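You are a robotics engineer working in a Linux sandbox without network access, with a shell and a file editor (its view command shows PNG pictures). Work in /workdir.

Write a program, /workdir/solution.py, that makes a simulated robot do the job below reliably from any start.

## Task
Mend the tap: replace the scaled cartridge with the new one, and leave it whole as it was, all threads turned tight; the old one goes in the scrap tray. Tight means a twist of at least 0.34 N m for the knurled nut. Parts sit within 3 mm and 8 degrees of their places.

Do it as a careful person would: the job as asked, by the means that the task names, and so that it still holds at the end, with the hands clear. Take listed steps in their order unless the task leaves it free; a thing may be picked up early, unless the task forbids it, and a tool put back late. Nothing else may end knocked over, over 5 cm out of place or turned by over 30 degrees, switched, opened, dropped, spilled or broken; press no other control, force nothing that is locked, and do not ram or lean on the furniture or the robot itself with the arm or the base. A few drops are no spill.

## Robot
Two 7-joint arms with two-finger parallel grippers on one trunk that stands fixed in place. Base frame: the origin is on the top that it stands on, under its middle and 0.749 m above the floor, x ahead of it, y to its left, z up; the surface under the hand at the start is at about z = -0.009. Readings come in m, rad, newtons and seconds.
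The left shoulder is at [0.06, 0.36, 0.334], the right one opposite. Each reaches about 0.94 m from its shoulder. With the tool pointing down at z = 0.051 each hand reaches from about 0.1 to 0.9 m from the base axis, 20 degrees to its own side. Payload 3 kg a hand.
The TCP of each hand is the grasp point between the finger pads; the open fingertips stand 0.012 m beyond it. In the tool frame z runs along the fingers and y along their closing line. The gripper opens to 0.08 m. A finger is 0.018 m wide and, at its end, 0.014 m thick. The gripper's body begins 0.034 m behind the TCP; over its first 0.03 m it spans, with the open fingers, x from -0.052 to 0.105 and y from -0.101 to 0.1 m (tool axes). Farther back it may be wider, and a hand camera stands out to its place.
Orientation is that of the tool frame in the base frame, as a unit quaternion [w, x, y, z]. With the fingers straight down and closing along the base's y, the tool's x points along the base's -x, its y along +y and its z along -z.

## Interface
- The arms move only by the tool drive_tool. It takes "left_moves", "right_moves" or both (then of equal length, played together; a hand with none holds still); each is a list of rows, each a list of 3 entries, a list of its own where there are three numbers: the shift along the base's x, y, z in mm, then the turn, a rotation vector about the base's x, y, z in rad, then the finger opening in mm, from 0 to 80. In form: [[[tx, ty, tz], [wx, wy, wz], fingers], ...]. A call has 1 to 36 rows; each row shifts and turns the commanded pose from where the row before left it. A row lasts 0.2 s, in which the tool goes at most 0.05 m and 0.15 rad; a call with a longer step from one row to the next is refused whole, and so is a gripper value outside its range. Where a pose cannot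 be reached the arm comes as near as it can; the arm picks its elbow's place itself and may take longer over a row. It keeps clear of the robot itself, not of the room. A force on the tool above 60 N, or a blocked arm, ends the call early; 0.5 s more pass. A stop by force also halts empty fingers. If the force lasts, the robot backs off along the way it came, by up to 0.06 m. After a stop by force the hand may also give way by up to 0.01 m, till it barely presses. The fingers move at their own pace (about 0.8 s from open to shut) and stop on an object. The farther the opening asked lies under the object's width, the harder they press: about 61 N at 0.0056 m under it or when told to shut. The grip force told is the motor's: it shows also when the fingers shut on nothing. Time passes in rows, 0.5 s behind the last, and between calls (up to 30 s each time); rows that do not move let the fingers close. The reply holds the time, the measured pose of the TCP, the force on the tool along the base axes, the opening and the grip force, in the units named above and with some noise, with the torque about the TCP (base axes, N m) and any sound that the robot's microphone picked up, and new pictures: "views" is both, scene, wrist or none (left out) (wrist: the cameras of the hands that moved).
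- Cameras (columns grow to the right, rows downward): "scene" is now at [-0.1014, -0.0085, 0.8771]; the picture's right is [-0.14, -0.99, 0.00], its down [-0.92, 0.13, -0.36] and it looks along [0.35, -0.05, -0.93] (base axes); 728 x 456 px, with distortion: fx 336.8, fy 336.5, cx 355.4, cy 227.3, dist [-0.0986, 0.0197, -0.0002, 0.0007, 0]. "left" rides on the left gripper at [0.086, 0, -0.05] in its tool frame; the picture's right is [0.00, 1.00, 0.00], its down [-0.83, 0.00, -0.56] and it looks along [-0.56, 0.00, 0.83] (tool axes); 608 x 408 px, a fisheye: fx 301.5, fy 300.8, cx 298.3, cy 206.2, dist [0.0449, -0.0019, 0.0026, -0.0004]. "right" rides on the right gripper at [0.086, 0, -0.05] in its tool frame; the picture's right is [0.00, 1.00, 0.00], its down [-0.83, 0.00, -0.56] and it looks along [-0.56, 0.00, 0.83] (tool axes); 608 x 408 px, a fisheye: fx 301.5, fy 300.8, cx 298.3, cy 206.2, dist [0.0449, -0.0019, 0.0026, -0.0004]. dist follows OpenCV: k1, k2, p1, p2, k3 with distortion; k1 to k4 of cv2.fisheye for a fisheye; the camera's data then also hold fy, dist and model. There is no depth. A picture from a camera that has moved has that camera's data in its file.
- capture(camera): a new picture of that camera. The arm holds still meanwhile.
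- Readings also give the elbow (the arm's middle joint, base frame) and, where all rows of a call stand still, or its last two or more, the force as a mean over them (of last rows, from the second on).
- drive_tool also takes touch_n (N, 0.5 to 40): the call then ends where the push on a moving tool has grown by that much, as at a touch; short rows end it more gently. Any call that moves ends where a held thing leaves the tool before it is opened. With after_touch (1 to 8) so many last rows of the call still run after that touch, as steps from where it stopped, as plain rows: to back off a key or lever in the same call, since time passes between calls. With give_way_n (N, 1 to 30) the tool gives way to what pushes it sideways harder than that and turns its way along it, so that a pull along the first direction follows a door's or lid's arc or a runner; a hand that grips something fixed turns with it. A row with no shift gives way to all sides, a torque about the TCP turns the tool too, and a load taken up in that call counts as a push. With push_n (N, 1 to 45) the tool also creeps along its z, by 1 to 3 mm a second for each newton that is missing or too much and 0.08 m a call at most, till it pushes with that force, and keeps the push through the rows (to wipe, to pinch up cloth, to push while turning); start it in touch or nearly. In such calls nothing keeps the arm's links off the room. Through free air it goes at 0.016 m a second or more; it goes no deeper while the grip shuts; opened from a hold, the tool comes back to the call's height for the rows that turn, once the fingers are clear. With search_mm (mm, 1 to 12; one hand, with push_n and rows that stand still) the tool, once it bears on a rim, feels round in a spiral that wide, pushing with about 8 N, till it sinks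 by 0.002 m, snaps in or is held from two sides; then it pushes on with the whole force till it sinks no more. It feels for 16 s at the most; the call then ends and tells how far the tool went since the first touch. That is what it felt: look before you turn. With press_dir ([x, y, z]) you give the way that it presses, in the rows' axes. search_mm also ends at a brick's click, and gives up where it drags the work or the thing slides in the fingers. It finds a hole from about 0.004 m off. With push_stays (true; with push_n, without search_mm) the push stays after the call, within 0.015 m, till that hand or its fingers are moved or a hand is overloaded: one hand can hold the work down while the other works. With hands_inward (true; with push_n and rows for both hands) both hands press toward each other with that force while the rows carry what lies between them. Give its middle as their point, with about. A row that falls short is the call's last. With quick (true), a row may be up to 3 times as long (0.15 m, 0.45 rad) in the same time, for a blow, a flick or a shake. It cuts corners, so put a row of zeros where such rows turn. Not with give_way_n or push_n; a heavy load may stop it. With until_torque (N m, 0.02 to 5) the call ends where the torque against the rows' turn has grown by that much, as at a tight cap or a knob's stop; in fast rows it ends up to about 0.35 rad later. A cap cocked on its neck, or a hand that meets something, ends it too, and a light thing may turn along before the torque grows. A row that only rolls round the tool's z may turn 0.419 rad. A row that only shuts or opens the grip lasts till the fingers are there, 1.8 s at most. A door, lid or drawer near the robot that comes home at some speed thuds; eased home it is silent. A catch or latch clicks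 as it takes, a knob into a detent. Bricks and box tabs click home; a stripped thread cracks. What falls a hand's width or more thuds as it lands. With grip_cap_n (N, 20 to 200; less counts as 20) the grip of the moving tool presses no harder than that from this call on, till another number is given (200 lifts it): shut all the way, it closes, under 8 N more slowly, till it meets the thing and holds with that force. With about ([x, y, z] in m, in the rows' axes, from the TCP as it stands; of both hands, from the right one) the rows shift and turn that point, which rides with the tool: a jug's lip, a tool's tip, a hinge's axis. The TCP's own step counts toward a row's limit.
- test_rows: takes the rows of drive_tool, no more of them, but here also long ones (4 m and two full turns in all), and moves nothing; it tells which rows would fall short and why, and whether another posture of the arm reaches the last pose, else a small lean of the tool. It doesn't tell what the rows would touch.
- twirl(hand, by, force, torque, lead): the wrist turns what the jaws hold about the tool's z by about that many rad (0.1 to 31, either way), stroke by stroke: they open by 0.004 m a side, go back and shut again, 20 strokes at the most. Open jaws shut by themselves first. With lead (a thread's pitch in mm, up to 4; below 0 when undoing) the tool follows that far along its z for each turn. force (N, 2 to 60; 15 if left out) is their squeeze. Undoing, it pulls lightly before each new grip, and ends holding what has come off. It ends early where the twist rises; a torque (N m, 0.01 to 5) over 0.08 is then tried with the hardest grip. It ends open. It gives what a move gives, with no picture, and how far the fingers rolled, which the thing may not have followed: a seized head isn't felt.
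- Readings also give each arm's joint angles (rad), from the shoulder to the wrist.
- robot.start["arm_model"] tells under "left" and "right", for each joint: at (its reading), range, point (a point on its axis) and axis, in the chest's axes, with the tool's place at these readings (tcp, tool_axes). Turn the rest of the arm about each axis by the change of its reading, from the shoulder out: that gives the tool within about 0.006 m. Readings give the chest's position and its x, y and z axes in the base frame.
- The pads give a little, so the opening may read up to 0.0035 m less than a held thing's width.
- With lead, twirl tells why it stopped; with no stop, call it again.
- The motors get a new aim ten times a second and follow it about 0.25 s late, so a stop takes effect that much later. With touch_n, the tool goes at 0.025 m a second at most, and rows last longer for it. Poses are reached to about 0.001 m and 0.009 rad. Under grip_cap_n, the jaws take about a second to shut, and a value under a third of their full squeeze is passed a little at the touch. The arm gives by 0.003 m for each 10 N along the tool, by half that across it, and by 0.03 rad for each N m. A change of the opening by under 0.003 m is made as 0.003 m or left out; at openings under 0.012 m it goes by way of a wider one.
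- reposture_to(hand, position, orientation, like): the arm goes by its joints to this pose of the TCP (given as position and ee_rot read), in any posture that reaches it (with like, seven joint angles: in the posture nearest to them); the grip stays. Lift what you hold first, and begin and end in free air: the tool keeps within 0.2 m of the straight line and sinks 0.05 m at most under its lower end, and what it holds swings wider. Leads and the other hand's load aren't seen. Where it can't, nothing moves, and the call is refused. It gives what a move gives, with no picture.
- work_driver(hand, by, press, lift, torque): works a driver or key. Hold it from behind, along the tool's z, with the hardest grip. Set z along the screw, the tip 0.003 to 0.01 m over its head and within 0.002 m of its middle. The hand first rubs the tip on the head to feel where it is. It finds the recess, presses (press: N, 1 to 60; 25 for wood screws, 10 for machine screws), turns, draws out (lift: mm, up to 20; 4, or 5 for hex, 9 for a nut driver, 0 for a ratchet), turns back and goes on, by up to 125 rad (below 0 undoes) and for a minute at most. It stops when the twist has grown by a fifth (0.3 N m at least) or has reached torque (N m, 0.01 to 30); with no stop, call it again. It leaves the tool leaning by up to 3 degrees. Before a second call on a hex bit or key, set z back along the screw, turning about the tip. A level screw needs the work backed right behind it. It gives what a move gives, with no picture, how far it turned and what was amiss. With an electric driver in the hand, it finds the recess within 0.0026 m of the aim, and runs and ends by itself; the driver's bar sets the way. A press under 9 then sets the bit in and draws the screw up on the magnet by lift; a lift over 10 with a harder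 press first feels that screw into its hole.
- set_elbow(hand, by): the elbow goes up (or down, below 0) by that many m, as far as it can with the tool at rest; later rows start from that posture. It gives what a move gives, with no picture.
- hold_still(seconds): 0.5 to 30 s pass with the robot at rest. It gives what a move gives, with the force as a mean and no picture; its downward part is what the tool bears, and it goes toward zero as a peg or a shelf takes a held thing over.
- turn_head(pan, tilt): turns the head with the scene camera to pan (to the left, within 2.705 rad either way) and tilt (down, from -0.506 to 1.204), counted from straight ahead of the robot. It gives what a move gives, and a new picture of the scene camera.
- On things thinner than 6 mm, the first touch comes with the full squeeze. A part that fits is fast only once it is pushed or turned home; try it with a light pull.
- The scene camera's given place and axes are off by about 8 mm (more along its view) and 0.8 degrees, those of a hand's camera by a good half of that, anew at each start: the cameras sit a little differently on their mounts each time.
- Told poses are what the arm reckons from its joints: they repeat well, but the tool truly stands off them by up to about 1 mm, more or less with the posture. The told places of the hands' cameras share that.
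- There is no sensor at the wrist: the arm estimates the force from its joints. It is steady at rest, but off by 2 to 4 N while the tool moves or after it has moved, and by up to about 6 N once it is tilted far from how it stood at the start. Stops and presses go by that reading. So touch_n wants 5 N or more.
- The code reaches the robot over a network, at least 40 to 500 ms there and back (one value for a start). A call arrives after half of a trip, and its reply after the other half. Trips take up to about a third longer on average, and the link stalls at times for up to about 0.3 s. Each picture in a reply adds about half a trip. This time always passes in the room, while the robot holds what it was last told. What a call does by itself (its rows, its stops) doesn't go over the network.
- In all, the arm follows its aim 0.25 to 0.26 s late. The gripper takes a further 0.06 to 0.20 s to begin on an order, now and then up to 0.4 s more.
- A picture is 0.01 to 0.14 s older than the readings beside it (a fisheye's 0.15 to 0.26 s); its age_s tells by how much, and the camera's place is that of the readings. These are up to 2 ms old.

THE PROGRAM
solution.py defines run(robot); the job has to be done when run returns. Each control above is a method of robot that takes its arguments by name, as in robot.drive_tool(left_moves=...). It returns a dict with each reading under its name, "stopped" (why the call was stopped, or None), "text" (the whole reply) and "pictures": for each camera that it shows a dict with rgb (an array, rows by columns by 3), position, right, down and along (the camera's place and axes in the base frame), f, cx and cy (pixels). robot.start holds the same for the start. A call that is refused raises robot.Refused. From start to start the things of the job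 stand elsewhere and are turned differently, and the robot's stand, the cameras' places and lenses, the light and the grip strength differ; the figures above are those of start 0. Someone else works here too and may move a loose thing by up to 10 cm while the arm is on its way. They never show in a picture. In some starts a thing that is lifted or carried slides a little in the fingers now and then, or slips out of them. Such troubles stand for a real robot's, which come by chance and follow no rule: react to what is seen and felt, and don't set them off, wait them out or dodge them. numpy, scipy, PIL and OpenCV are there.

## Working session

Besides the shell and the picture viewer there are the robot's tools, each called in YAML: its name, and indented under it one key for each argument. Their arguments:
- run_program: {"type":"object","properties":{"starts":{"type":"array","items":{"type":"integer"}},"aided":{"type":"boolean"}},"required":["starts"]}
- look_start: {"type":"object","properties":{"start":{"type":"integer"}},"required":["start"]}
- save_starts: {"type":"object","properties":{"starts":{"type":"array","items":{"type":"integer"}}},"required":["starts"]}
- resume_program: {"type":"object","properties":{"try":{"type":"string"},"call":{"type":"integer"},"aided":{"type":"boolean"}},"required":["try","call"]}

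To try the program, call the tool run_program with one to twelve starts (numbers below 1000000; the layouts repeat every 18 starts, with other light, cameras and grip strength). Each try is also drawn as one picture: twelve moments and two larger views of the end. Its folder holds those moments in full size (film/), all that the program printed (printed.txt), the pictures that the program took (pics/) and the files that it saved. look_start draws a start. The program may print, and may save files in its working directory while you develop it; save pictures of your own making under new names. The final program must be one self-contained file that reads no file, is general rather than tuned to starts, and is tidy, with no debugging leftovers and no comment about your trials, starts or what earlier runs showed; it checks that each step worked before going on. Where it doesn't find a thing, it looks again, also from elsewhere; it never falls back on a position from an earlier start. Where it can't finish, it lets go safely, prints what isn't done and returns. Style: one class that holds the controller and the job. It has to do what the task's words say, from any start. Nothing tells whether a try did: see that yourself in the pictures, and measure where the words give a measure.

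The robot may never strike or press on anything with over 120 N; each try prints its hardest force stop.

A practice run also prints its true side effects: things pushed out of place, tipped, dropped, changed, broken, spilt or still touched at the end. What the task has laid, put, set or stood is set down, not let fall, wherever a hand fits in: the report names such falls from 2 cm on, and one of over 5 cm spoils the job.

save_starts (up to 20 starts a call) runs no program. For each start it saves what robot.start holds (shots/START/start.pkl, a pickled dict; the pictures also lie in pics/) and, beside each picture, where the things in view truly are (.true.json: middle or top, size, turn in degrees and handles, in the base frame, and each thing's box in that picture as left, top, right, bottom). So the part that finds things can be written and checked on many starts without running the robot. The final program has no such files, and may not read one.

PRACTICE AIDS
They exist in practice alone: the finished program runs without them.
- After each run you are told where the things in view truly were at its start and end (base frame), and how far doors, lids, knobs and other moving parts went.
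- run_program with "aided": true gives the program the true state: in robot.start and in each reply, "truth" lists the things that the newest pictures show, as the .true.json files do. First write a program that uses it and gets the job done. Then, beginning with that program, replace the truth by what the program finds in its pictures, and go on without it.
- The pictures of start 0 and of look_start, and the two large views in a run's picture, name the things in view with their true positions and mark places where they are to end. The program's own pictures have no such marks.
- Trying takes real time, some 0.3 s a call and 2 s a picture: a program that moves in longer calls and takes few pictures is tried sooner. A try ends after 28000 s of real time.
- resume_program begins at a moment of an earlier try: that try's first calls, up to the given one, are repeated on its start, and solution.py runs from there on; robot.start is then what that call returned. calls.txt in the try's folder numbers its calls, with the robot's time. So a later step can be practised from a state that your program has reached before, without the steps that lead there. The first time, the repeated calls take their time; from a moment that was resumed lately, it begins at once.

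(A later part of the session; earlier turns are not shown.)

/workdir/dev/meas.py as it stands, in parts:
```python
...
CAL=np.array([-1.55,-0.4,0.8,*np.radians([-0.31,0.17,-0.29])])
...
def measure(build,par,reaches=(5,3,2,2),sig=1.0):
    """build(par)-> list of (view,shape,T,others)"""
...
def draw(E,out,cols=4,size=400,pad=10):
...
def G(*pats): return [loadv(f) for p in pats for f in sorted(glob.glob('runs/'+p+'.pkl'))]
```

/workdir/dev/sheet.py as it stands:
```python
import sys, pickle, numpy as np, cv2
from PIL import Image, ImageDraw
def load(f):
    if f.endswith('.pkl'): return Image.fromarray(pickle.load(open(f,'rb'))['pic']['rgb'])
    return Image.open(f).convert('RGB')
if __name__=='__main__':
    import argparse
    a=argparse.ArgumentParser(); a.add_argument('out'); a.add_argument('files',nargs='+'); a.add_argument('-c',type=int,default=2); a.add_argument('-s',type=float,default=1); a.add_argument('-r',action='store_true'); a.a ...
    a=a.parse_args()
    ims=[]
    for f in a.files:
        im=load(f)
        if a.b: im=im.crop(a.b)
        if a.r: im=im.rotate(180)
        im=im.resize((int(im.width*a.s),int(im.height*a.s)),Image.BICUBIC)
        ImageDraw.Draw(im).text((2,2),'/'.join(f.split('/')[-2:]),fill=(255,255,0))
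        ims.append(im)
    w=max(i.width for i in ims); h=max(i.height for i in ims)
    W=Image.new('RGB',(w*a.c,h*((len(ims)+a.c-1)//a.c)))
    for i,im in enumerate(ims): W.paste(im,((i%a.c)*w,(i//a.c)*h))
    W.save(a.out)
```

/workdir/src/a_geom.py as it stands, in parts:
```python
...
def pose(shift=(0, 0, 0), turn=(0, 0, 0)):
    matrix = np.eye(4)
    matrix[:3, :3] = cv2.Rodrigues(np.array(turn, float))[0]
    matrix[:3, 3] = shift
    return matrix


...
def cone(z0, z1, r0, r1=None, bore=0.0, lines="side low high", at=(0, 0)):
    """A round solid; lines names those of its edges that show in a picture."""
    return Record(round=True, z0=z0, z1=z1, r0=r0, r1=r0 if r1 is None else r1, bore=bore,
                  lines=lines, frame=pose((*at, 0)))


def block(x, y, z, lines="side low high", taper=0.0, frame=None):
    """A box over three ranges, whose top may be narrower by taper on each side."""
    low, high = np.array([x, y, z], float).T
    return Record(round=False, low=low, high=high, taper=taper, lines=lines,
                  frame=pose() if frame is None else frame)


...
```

View /workdir/pics/a.png

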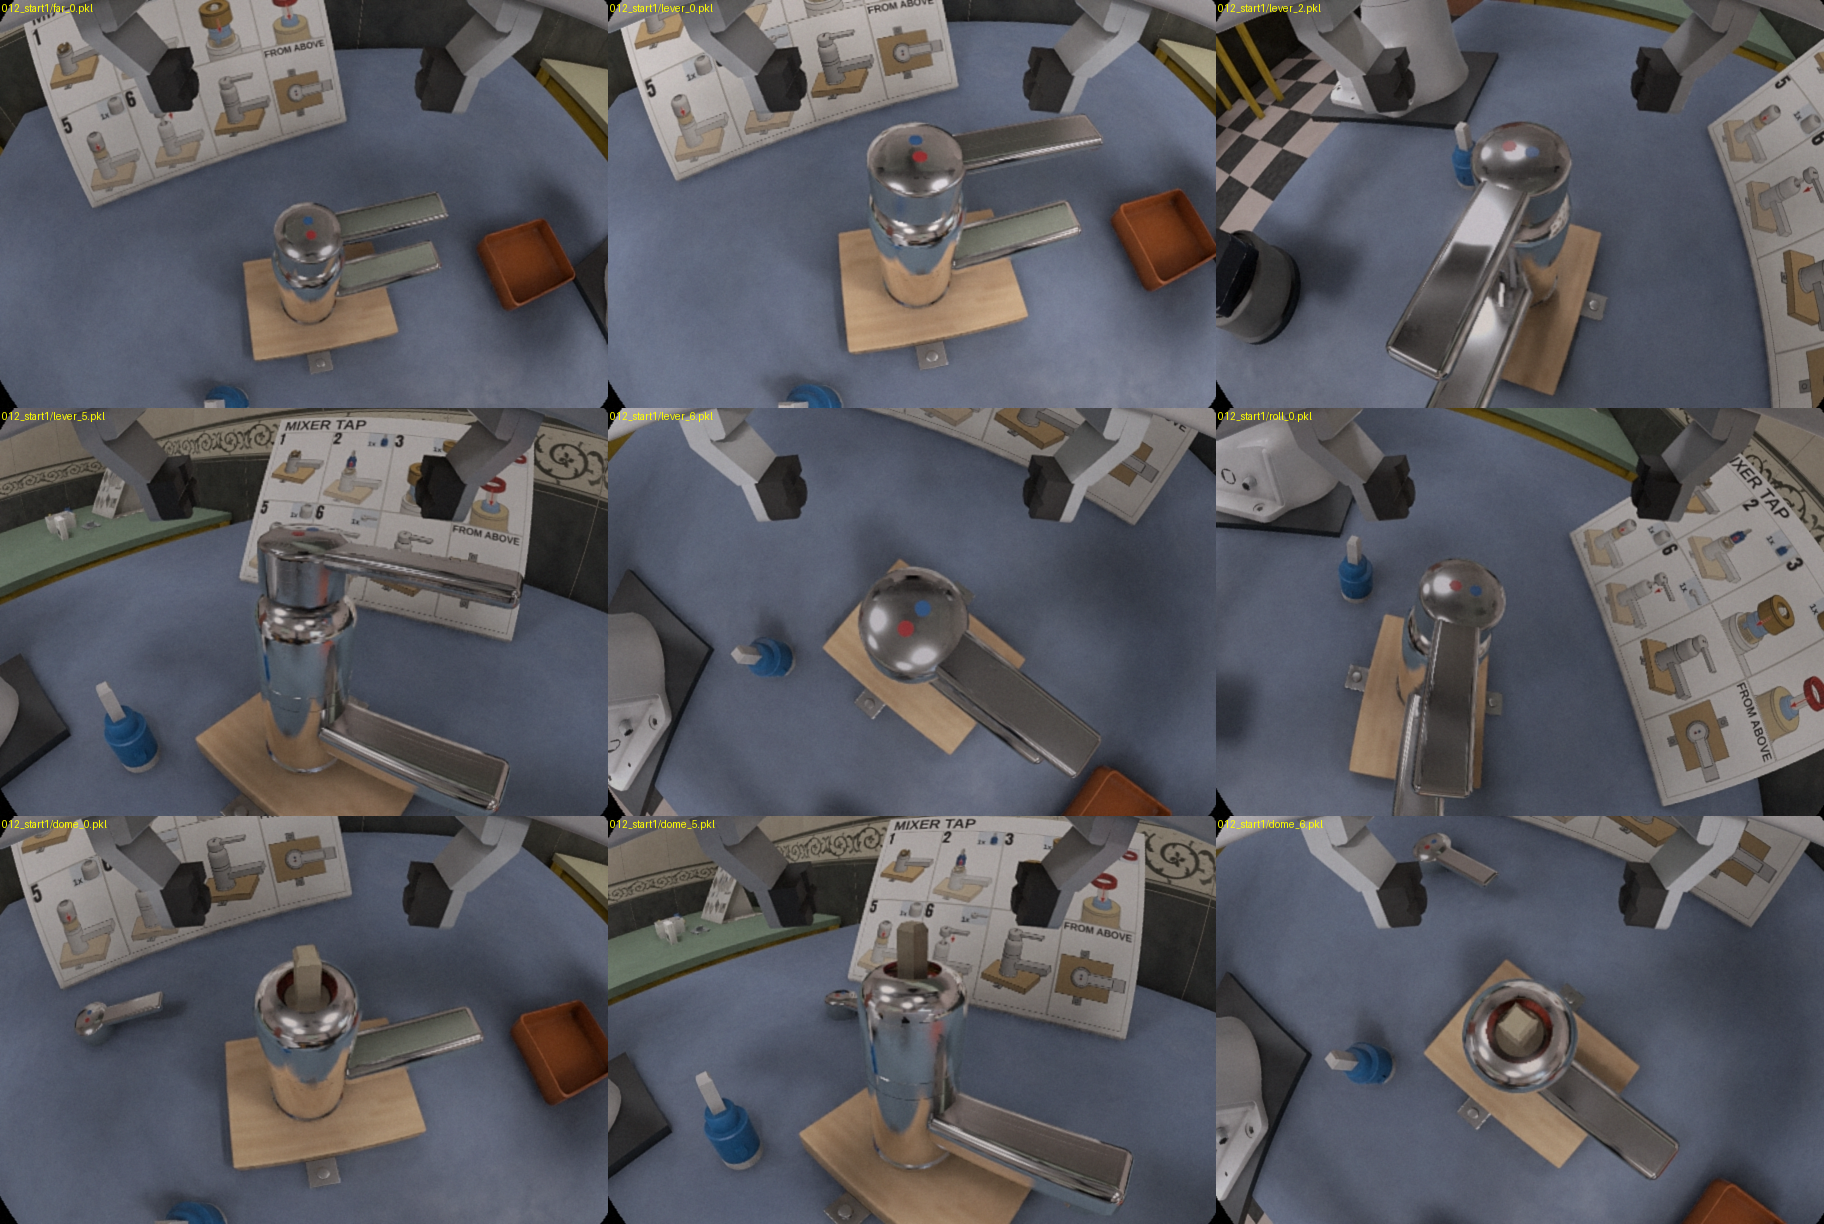

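View /workdir/pics/b.png

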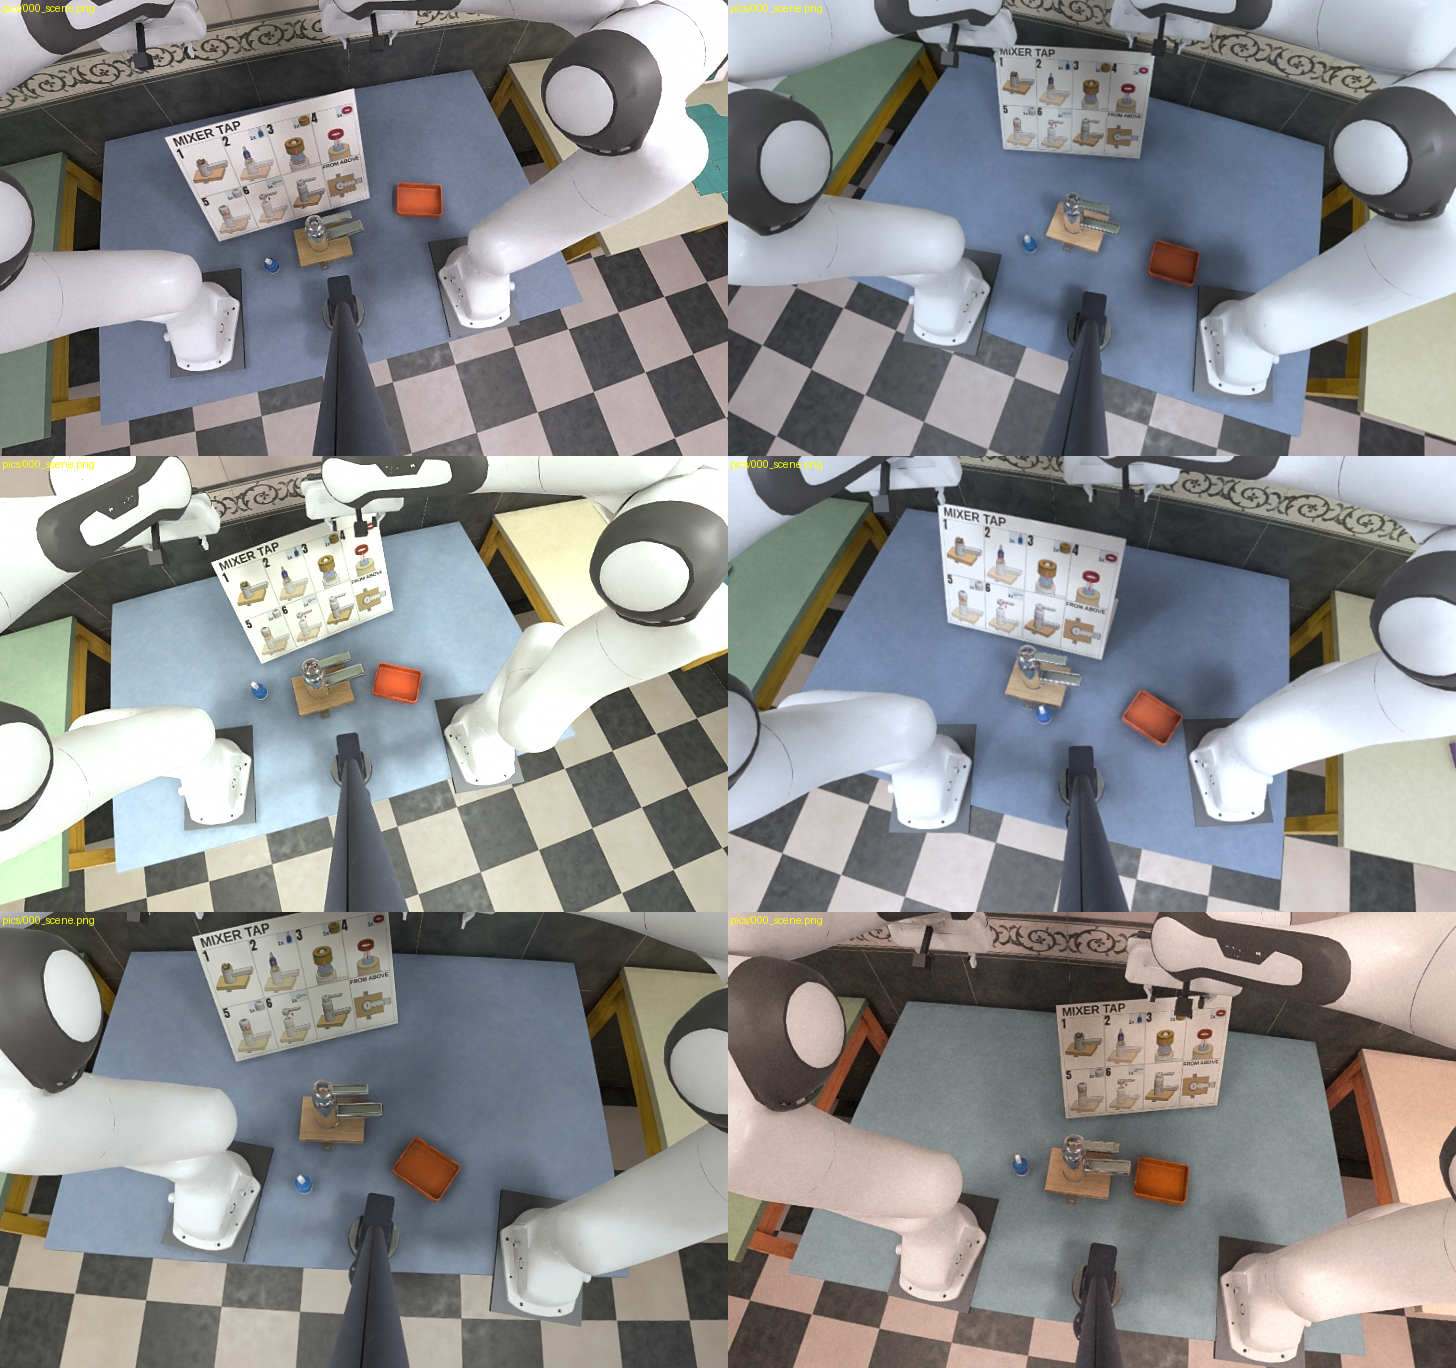

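```bash
cd /workdir && cat > dev/m2.py <<'EOF'
from meas import *
Z=-9.3; Y=np.radians(-99.2)
body=[cone(16,93,26),block((0,130),(-15,15),(45,78)),cone(93,123,23.2),cone(93,160,7)]
T0=pose((268.65,82.45,Z),(0,0,Y))
V=G('012_start1/nut_[0-6]','012_start1/neck_[0-6]','012_start1/old_[0-6]')
def b(p):
    T=pose((268.65,82.45,Z),(0,0,np.radians(p.yaw))); sh=[block((p.x0,p.x1),(p.y0,p.y1),(p.z0,p.h),'side low high')]
    return [(v,sh,T,[(body,T0)]) for v in V]
E1=measure(b,dict(yaw=-99.01,x0=-57.1,x1=81.2,y0=-53.1,y1=53.2,z0=0.01,h=19.1),(6,4,2,2),5)
V=G('012_start1/dome_[0-6]')
def b(p):
    T=pose((p.x,p.y,Z),(0,0,Y)); sh=[cone(p.z0,122,p.r,lines='side low'),cone(122,130,p.r,p.r1,lines='side'),cone(130,135,p.r1,p.r2,lines='side',bore=14),cone(135,p.z3,p.r2,p.r3,bore=p.bore,lines='side mouth')]
    return [(v,sh,T,[([cone(93,160,7)],T0)]) for v in V]
E2=measure(b,dict(x=268.6,y=82.4,z0=93.3,r=25.9,r1=24.5,r2=21.1,r3=16.01,z3=138.1,bore=14.51))
V=G('012_start1/neck_[0-6]','012_start1/old_[0-6]')
def b(p):
    sh=[block((25,p.sx),(-p.sy,p.sy),(p.sz0,p.sz1),frame=pose((0,0,0),(0,np.radians(p.pitch),0)))]
    return [(v,sh,T0,[([cone(16,93,26),cone(93,123,20.2),cone(93,160,7)],T0)]) for v in V]
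E3=measure(b,dict(sx=134.1,sy=14.3,sz0=38.1,sz1=56.2,pitch=-9),(8,5,3,2,2),3)
draw([E1[1],E1[10],E1[5],E2[0],E2[5],E2[6],E3[0],E3[2],E3[5],E3[6],E3[12],E3[11]],'pics/a.png')
EOF
time python3 dev/m2.py; python3 dev/sheet.py pics/b.png runs/012_start1/{lev_open,lev_up,dom_open,dom_up,rin_open,rin_up,nu_up,ol_open,ol_up}.pkl runs/013_start1/{new_over,new_in,nut_over}.pkl -c 3 -r
```

```text
{'yaw': -99.42, 'x0': -62.47, 'x1': 81.9, 'y0': -52.65, 'y1': 53.14, 'z0': 1.65, 'h': 18.93} support 0.92
{'x': 268.6, 'y': 82.37, 'z0': 93.43, 'r': 25.75, 'r1': 23.61, 'r2': 21.57, 'r3': 15.94, 'z3': 138.41, 'bore': 13.06} support 0.61
{'sx': 132.34, 'sy': 13.79, 'sz0': 42.34, 'sz1': 55.64, 'pitch': -10.9} support 0.53
real	0m6.638s
user	0m6.635s
sys	0m0.184s
```

View /workdir/pics/a.png

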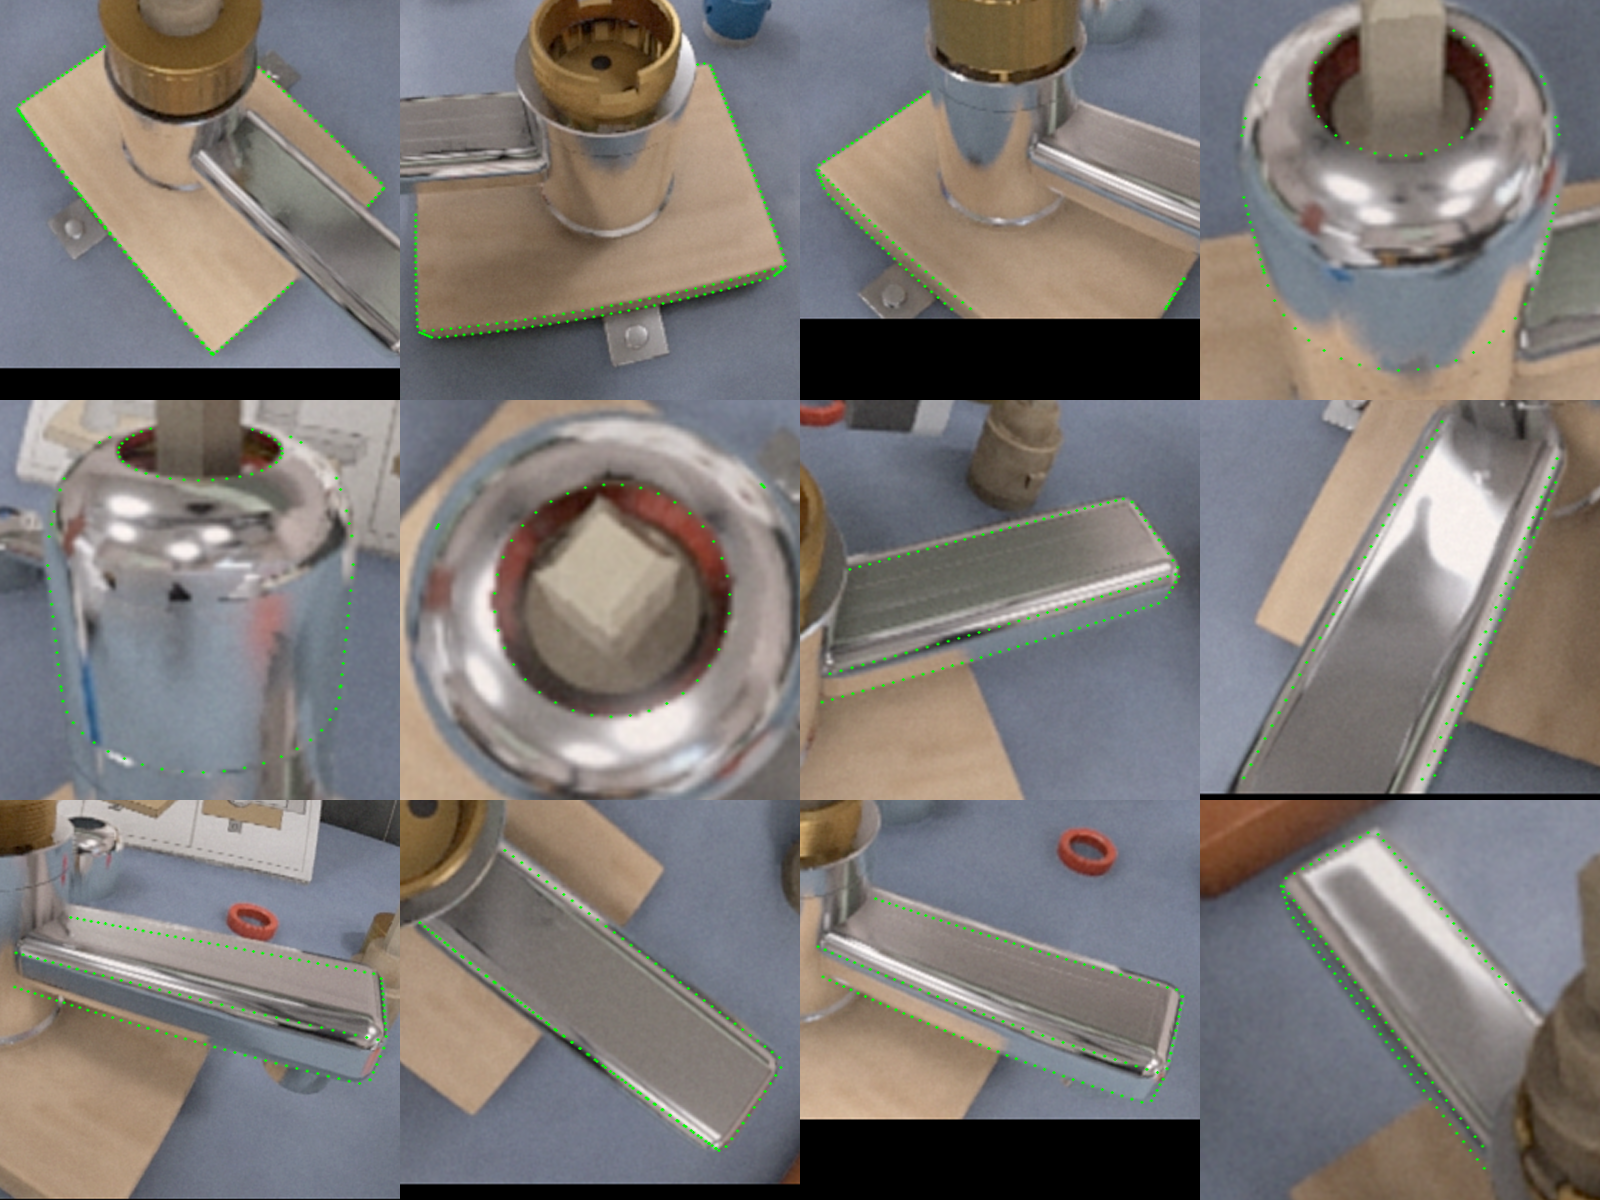

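View /workdir/pics/b.png

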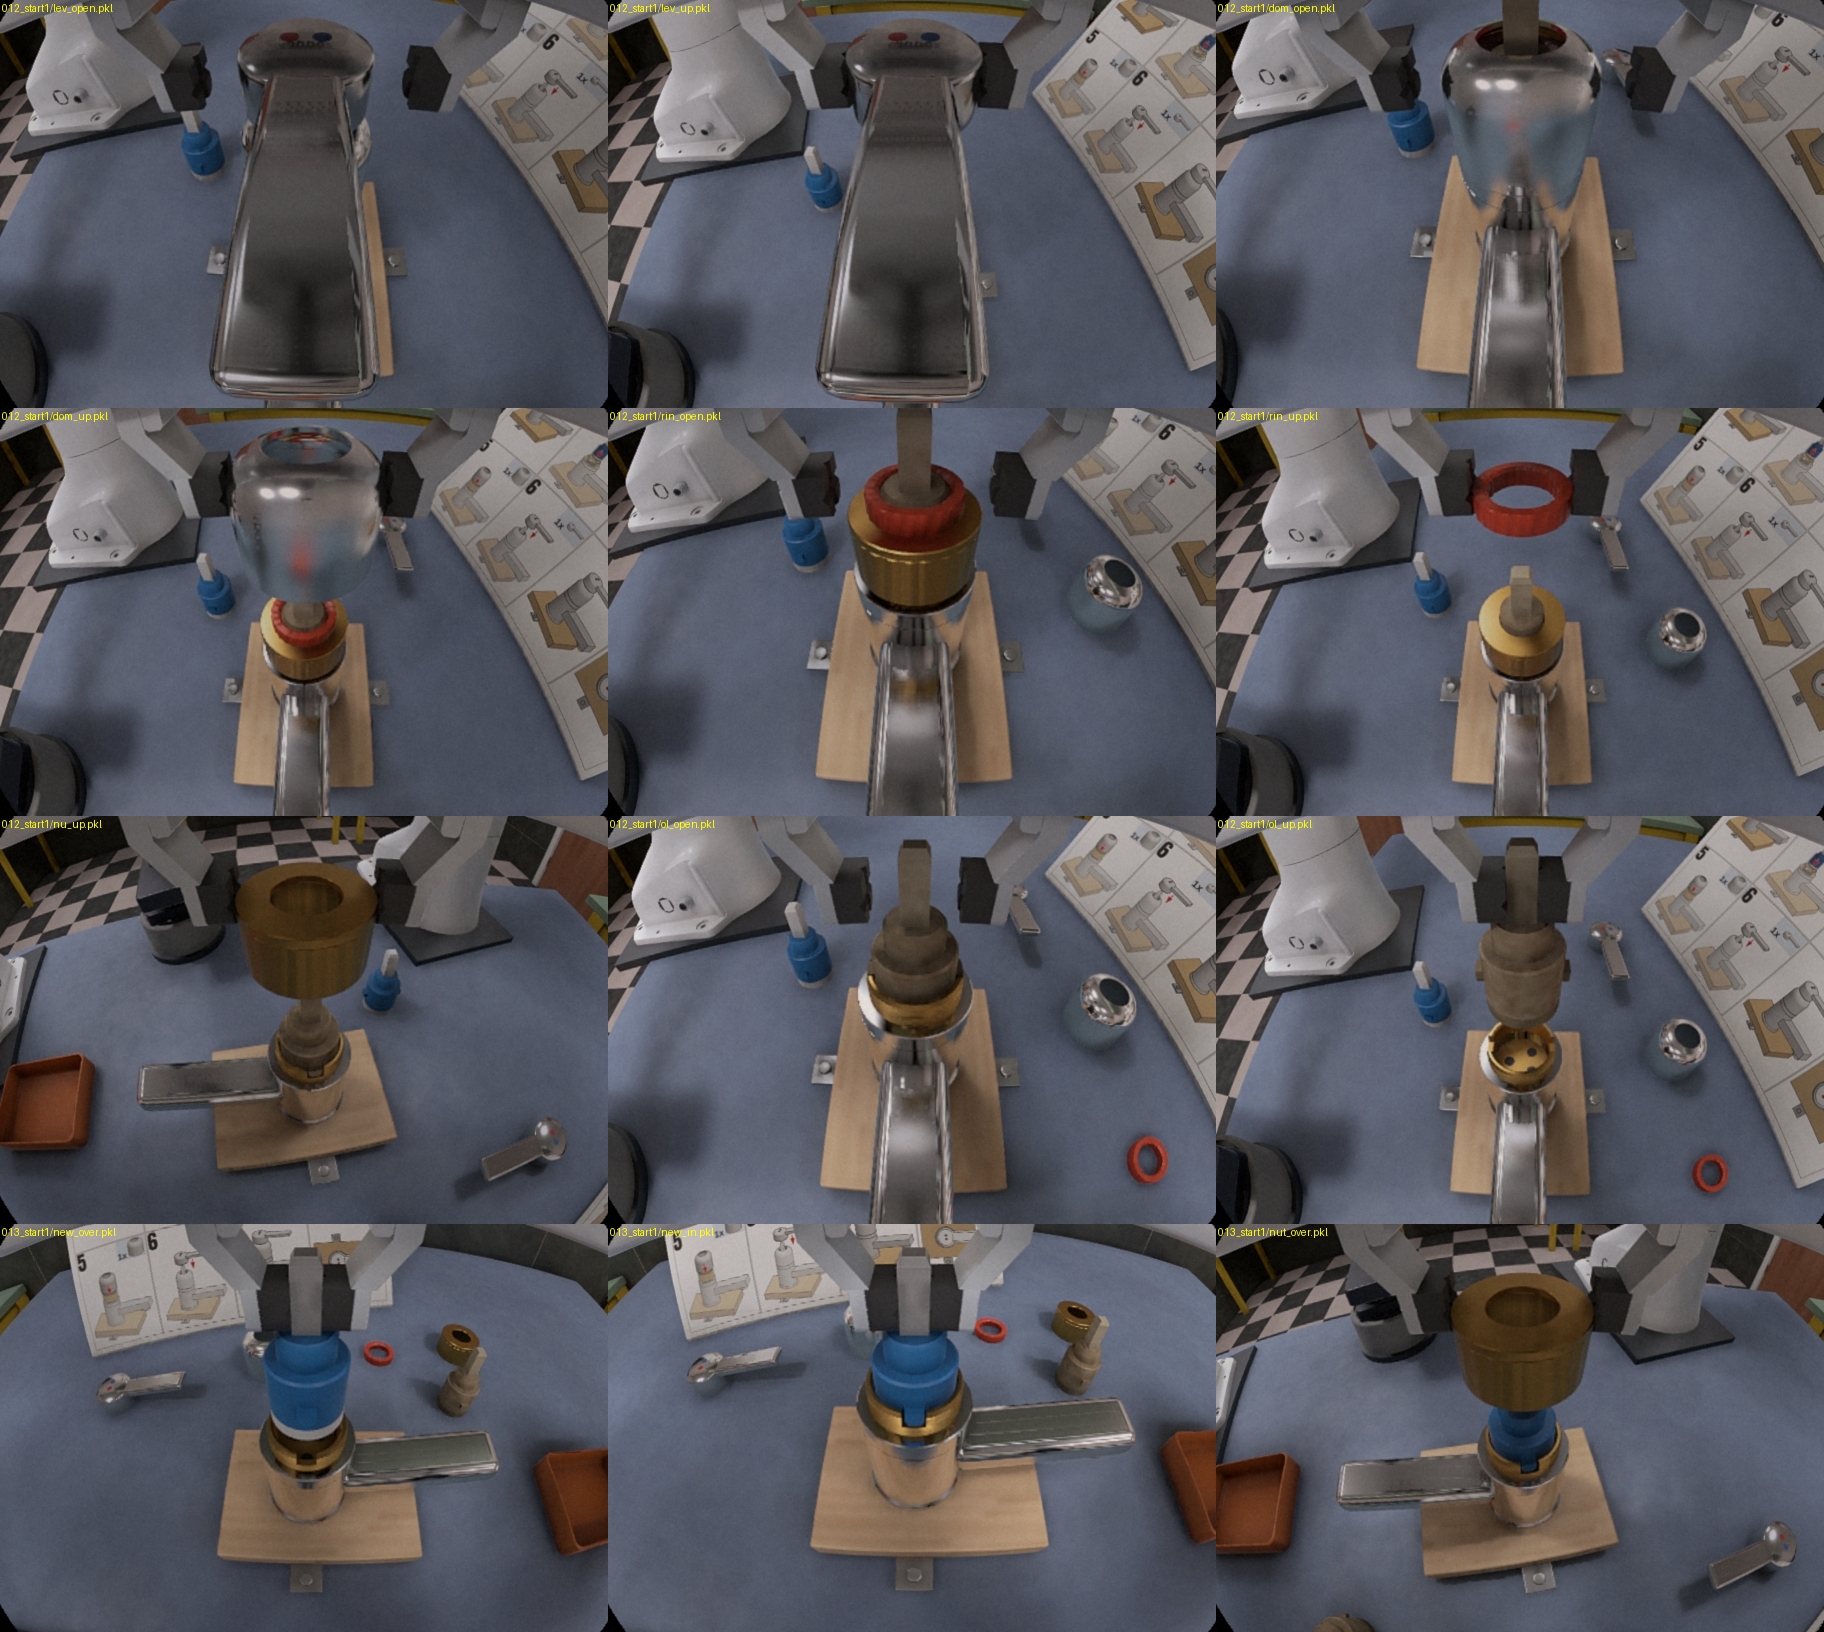

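```bash
cd /workdir && cat > dev/m3.py <<'EOF'
from meas import *
Z=-9.3; Y=np.radians(-99.2)
V=G('012_start1/lever_[0-6]','012_start1/roll_[01]')
def lever(p):
    return [cone(0,p.h1,p.r,lines='side low'),cone(p.h1,28.5,p.r,p.r2,lines='side'),cone(28.5,31,p.r2,p.r3,lines='side'),
      block((18,p.hx),(-p.hy,p.hy),(p.hz0,p.hz1),frame=pose((0,0,0),(0,np.radians(p.pitch),0)))]
def b(p):
    T=pose((p.x,p.y,Z+p.z),(0,0,np.radians(p.yaw)))@pose(turn=(0,np.radians(2.3),0))
    return [(v,lever(p),T,[]) for v in V]
E1=measure(b,dict(x=268.6,y=82.4,z=136.6,yaw=-99.1,h1=23.1,r=21.3,r2=15.1,r3=5.1,hx=90.2,hy=9.9,hz0=17.1,hz1=25.2,pitch=-6.5),(6,4,2,2),2)
V=G('010_start1/b[0-6]')
for v in V: v.camera=v.told@pose(CAL[:3],CAL[3:])
def cart(p):
    return [cone(0,p.b0,p.r,lines='side low high'),cone(p.b0,p.b1,p.r,lines='side high'),cone(p.b1,p.c1,p.cr,lines='side low high'),block((-p.s,p.s),(-p.s,p.s),(p.c1,p.s1),'side low'),block((-p.s,p.s),(-p.s,p.s),(p.s1,p.s2),'side high',p.tp),block((-p.lx,p.lx),(-p.ly,p.ly),(p.l0,p.l1))]
def b(p):
    T=pose((p.x,p.y,Z),(0,0,np.radians(p.yaw)))
    return [(v,cart(p),T,[]) for v in V]
E2=measure(b,dict(x=193.1,y=189.1,yaw=167,b0=6.1,b1=37.1,r=16.5,c1=47.3,cr=11.01,s=4.82,s1=74.1,s2=77.4,tp=1.37,lx=3.01,ly=19.3,l0=13.1,l1=22.1),(6,4,2,2),2)
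draw(E1[:8]+E2,'pics/a.png')
EOF
time python3 dev/m3.py; python3 dev/sheet.py pics/b.png runs/012_start1/finger_{80,40,0}.pkl -c 1 -s 3 -b 40 270 570 408 -r
```

```text
{'x': 268.59, 'y': 82.9, 'z': 136.5, 'yaw': -98.92, 'h1': 24.84, 'r': 21.04, 'r2': 17.56, 'r3': 5.1, 'hx': 90.55, 'hy': 9.63, 'hz0': 19.63, 'hz1': 24.83, 'pitch': -7.28} support 0.52
{'x': 193.14, 'y': 188.86, 'yaw': 165.57, 'b0': 8.51, 'b1': 37.53, 'r': 16.19, 'c1': 48.1, 'cr': 11.69, 's': 4.96, 's1': 74.51, 's2': 77.77, 'tp': 1.45, 'lx': 4.22, 'ly': 19.04, 'l0': 16.34, 'l1': 22.28} support 0.63
real	0m3.881s
user	0m3.970s
sys	0m0.108s
```

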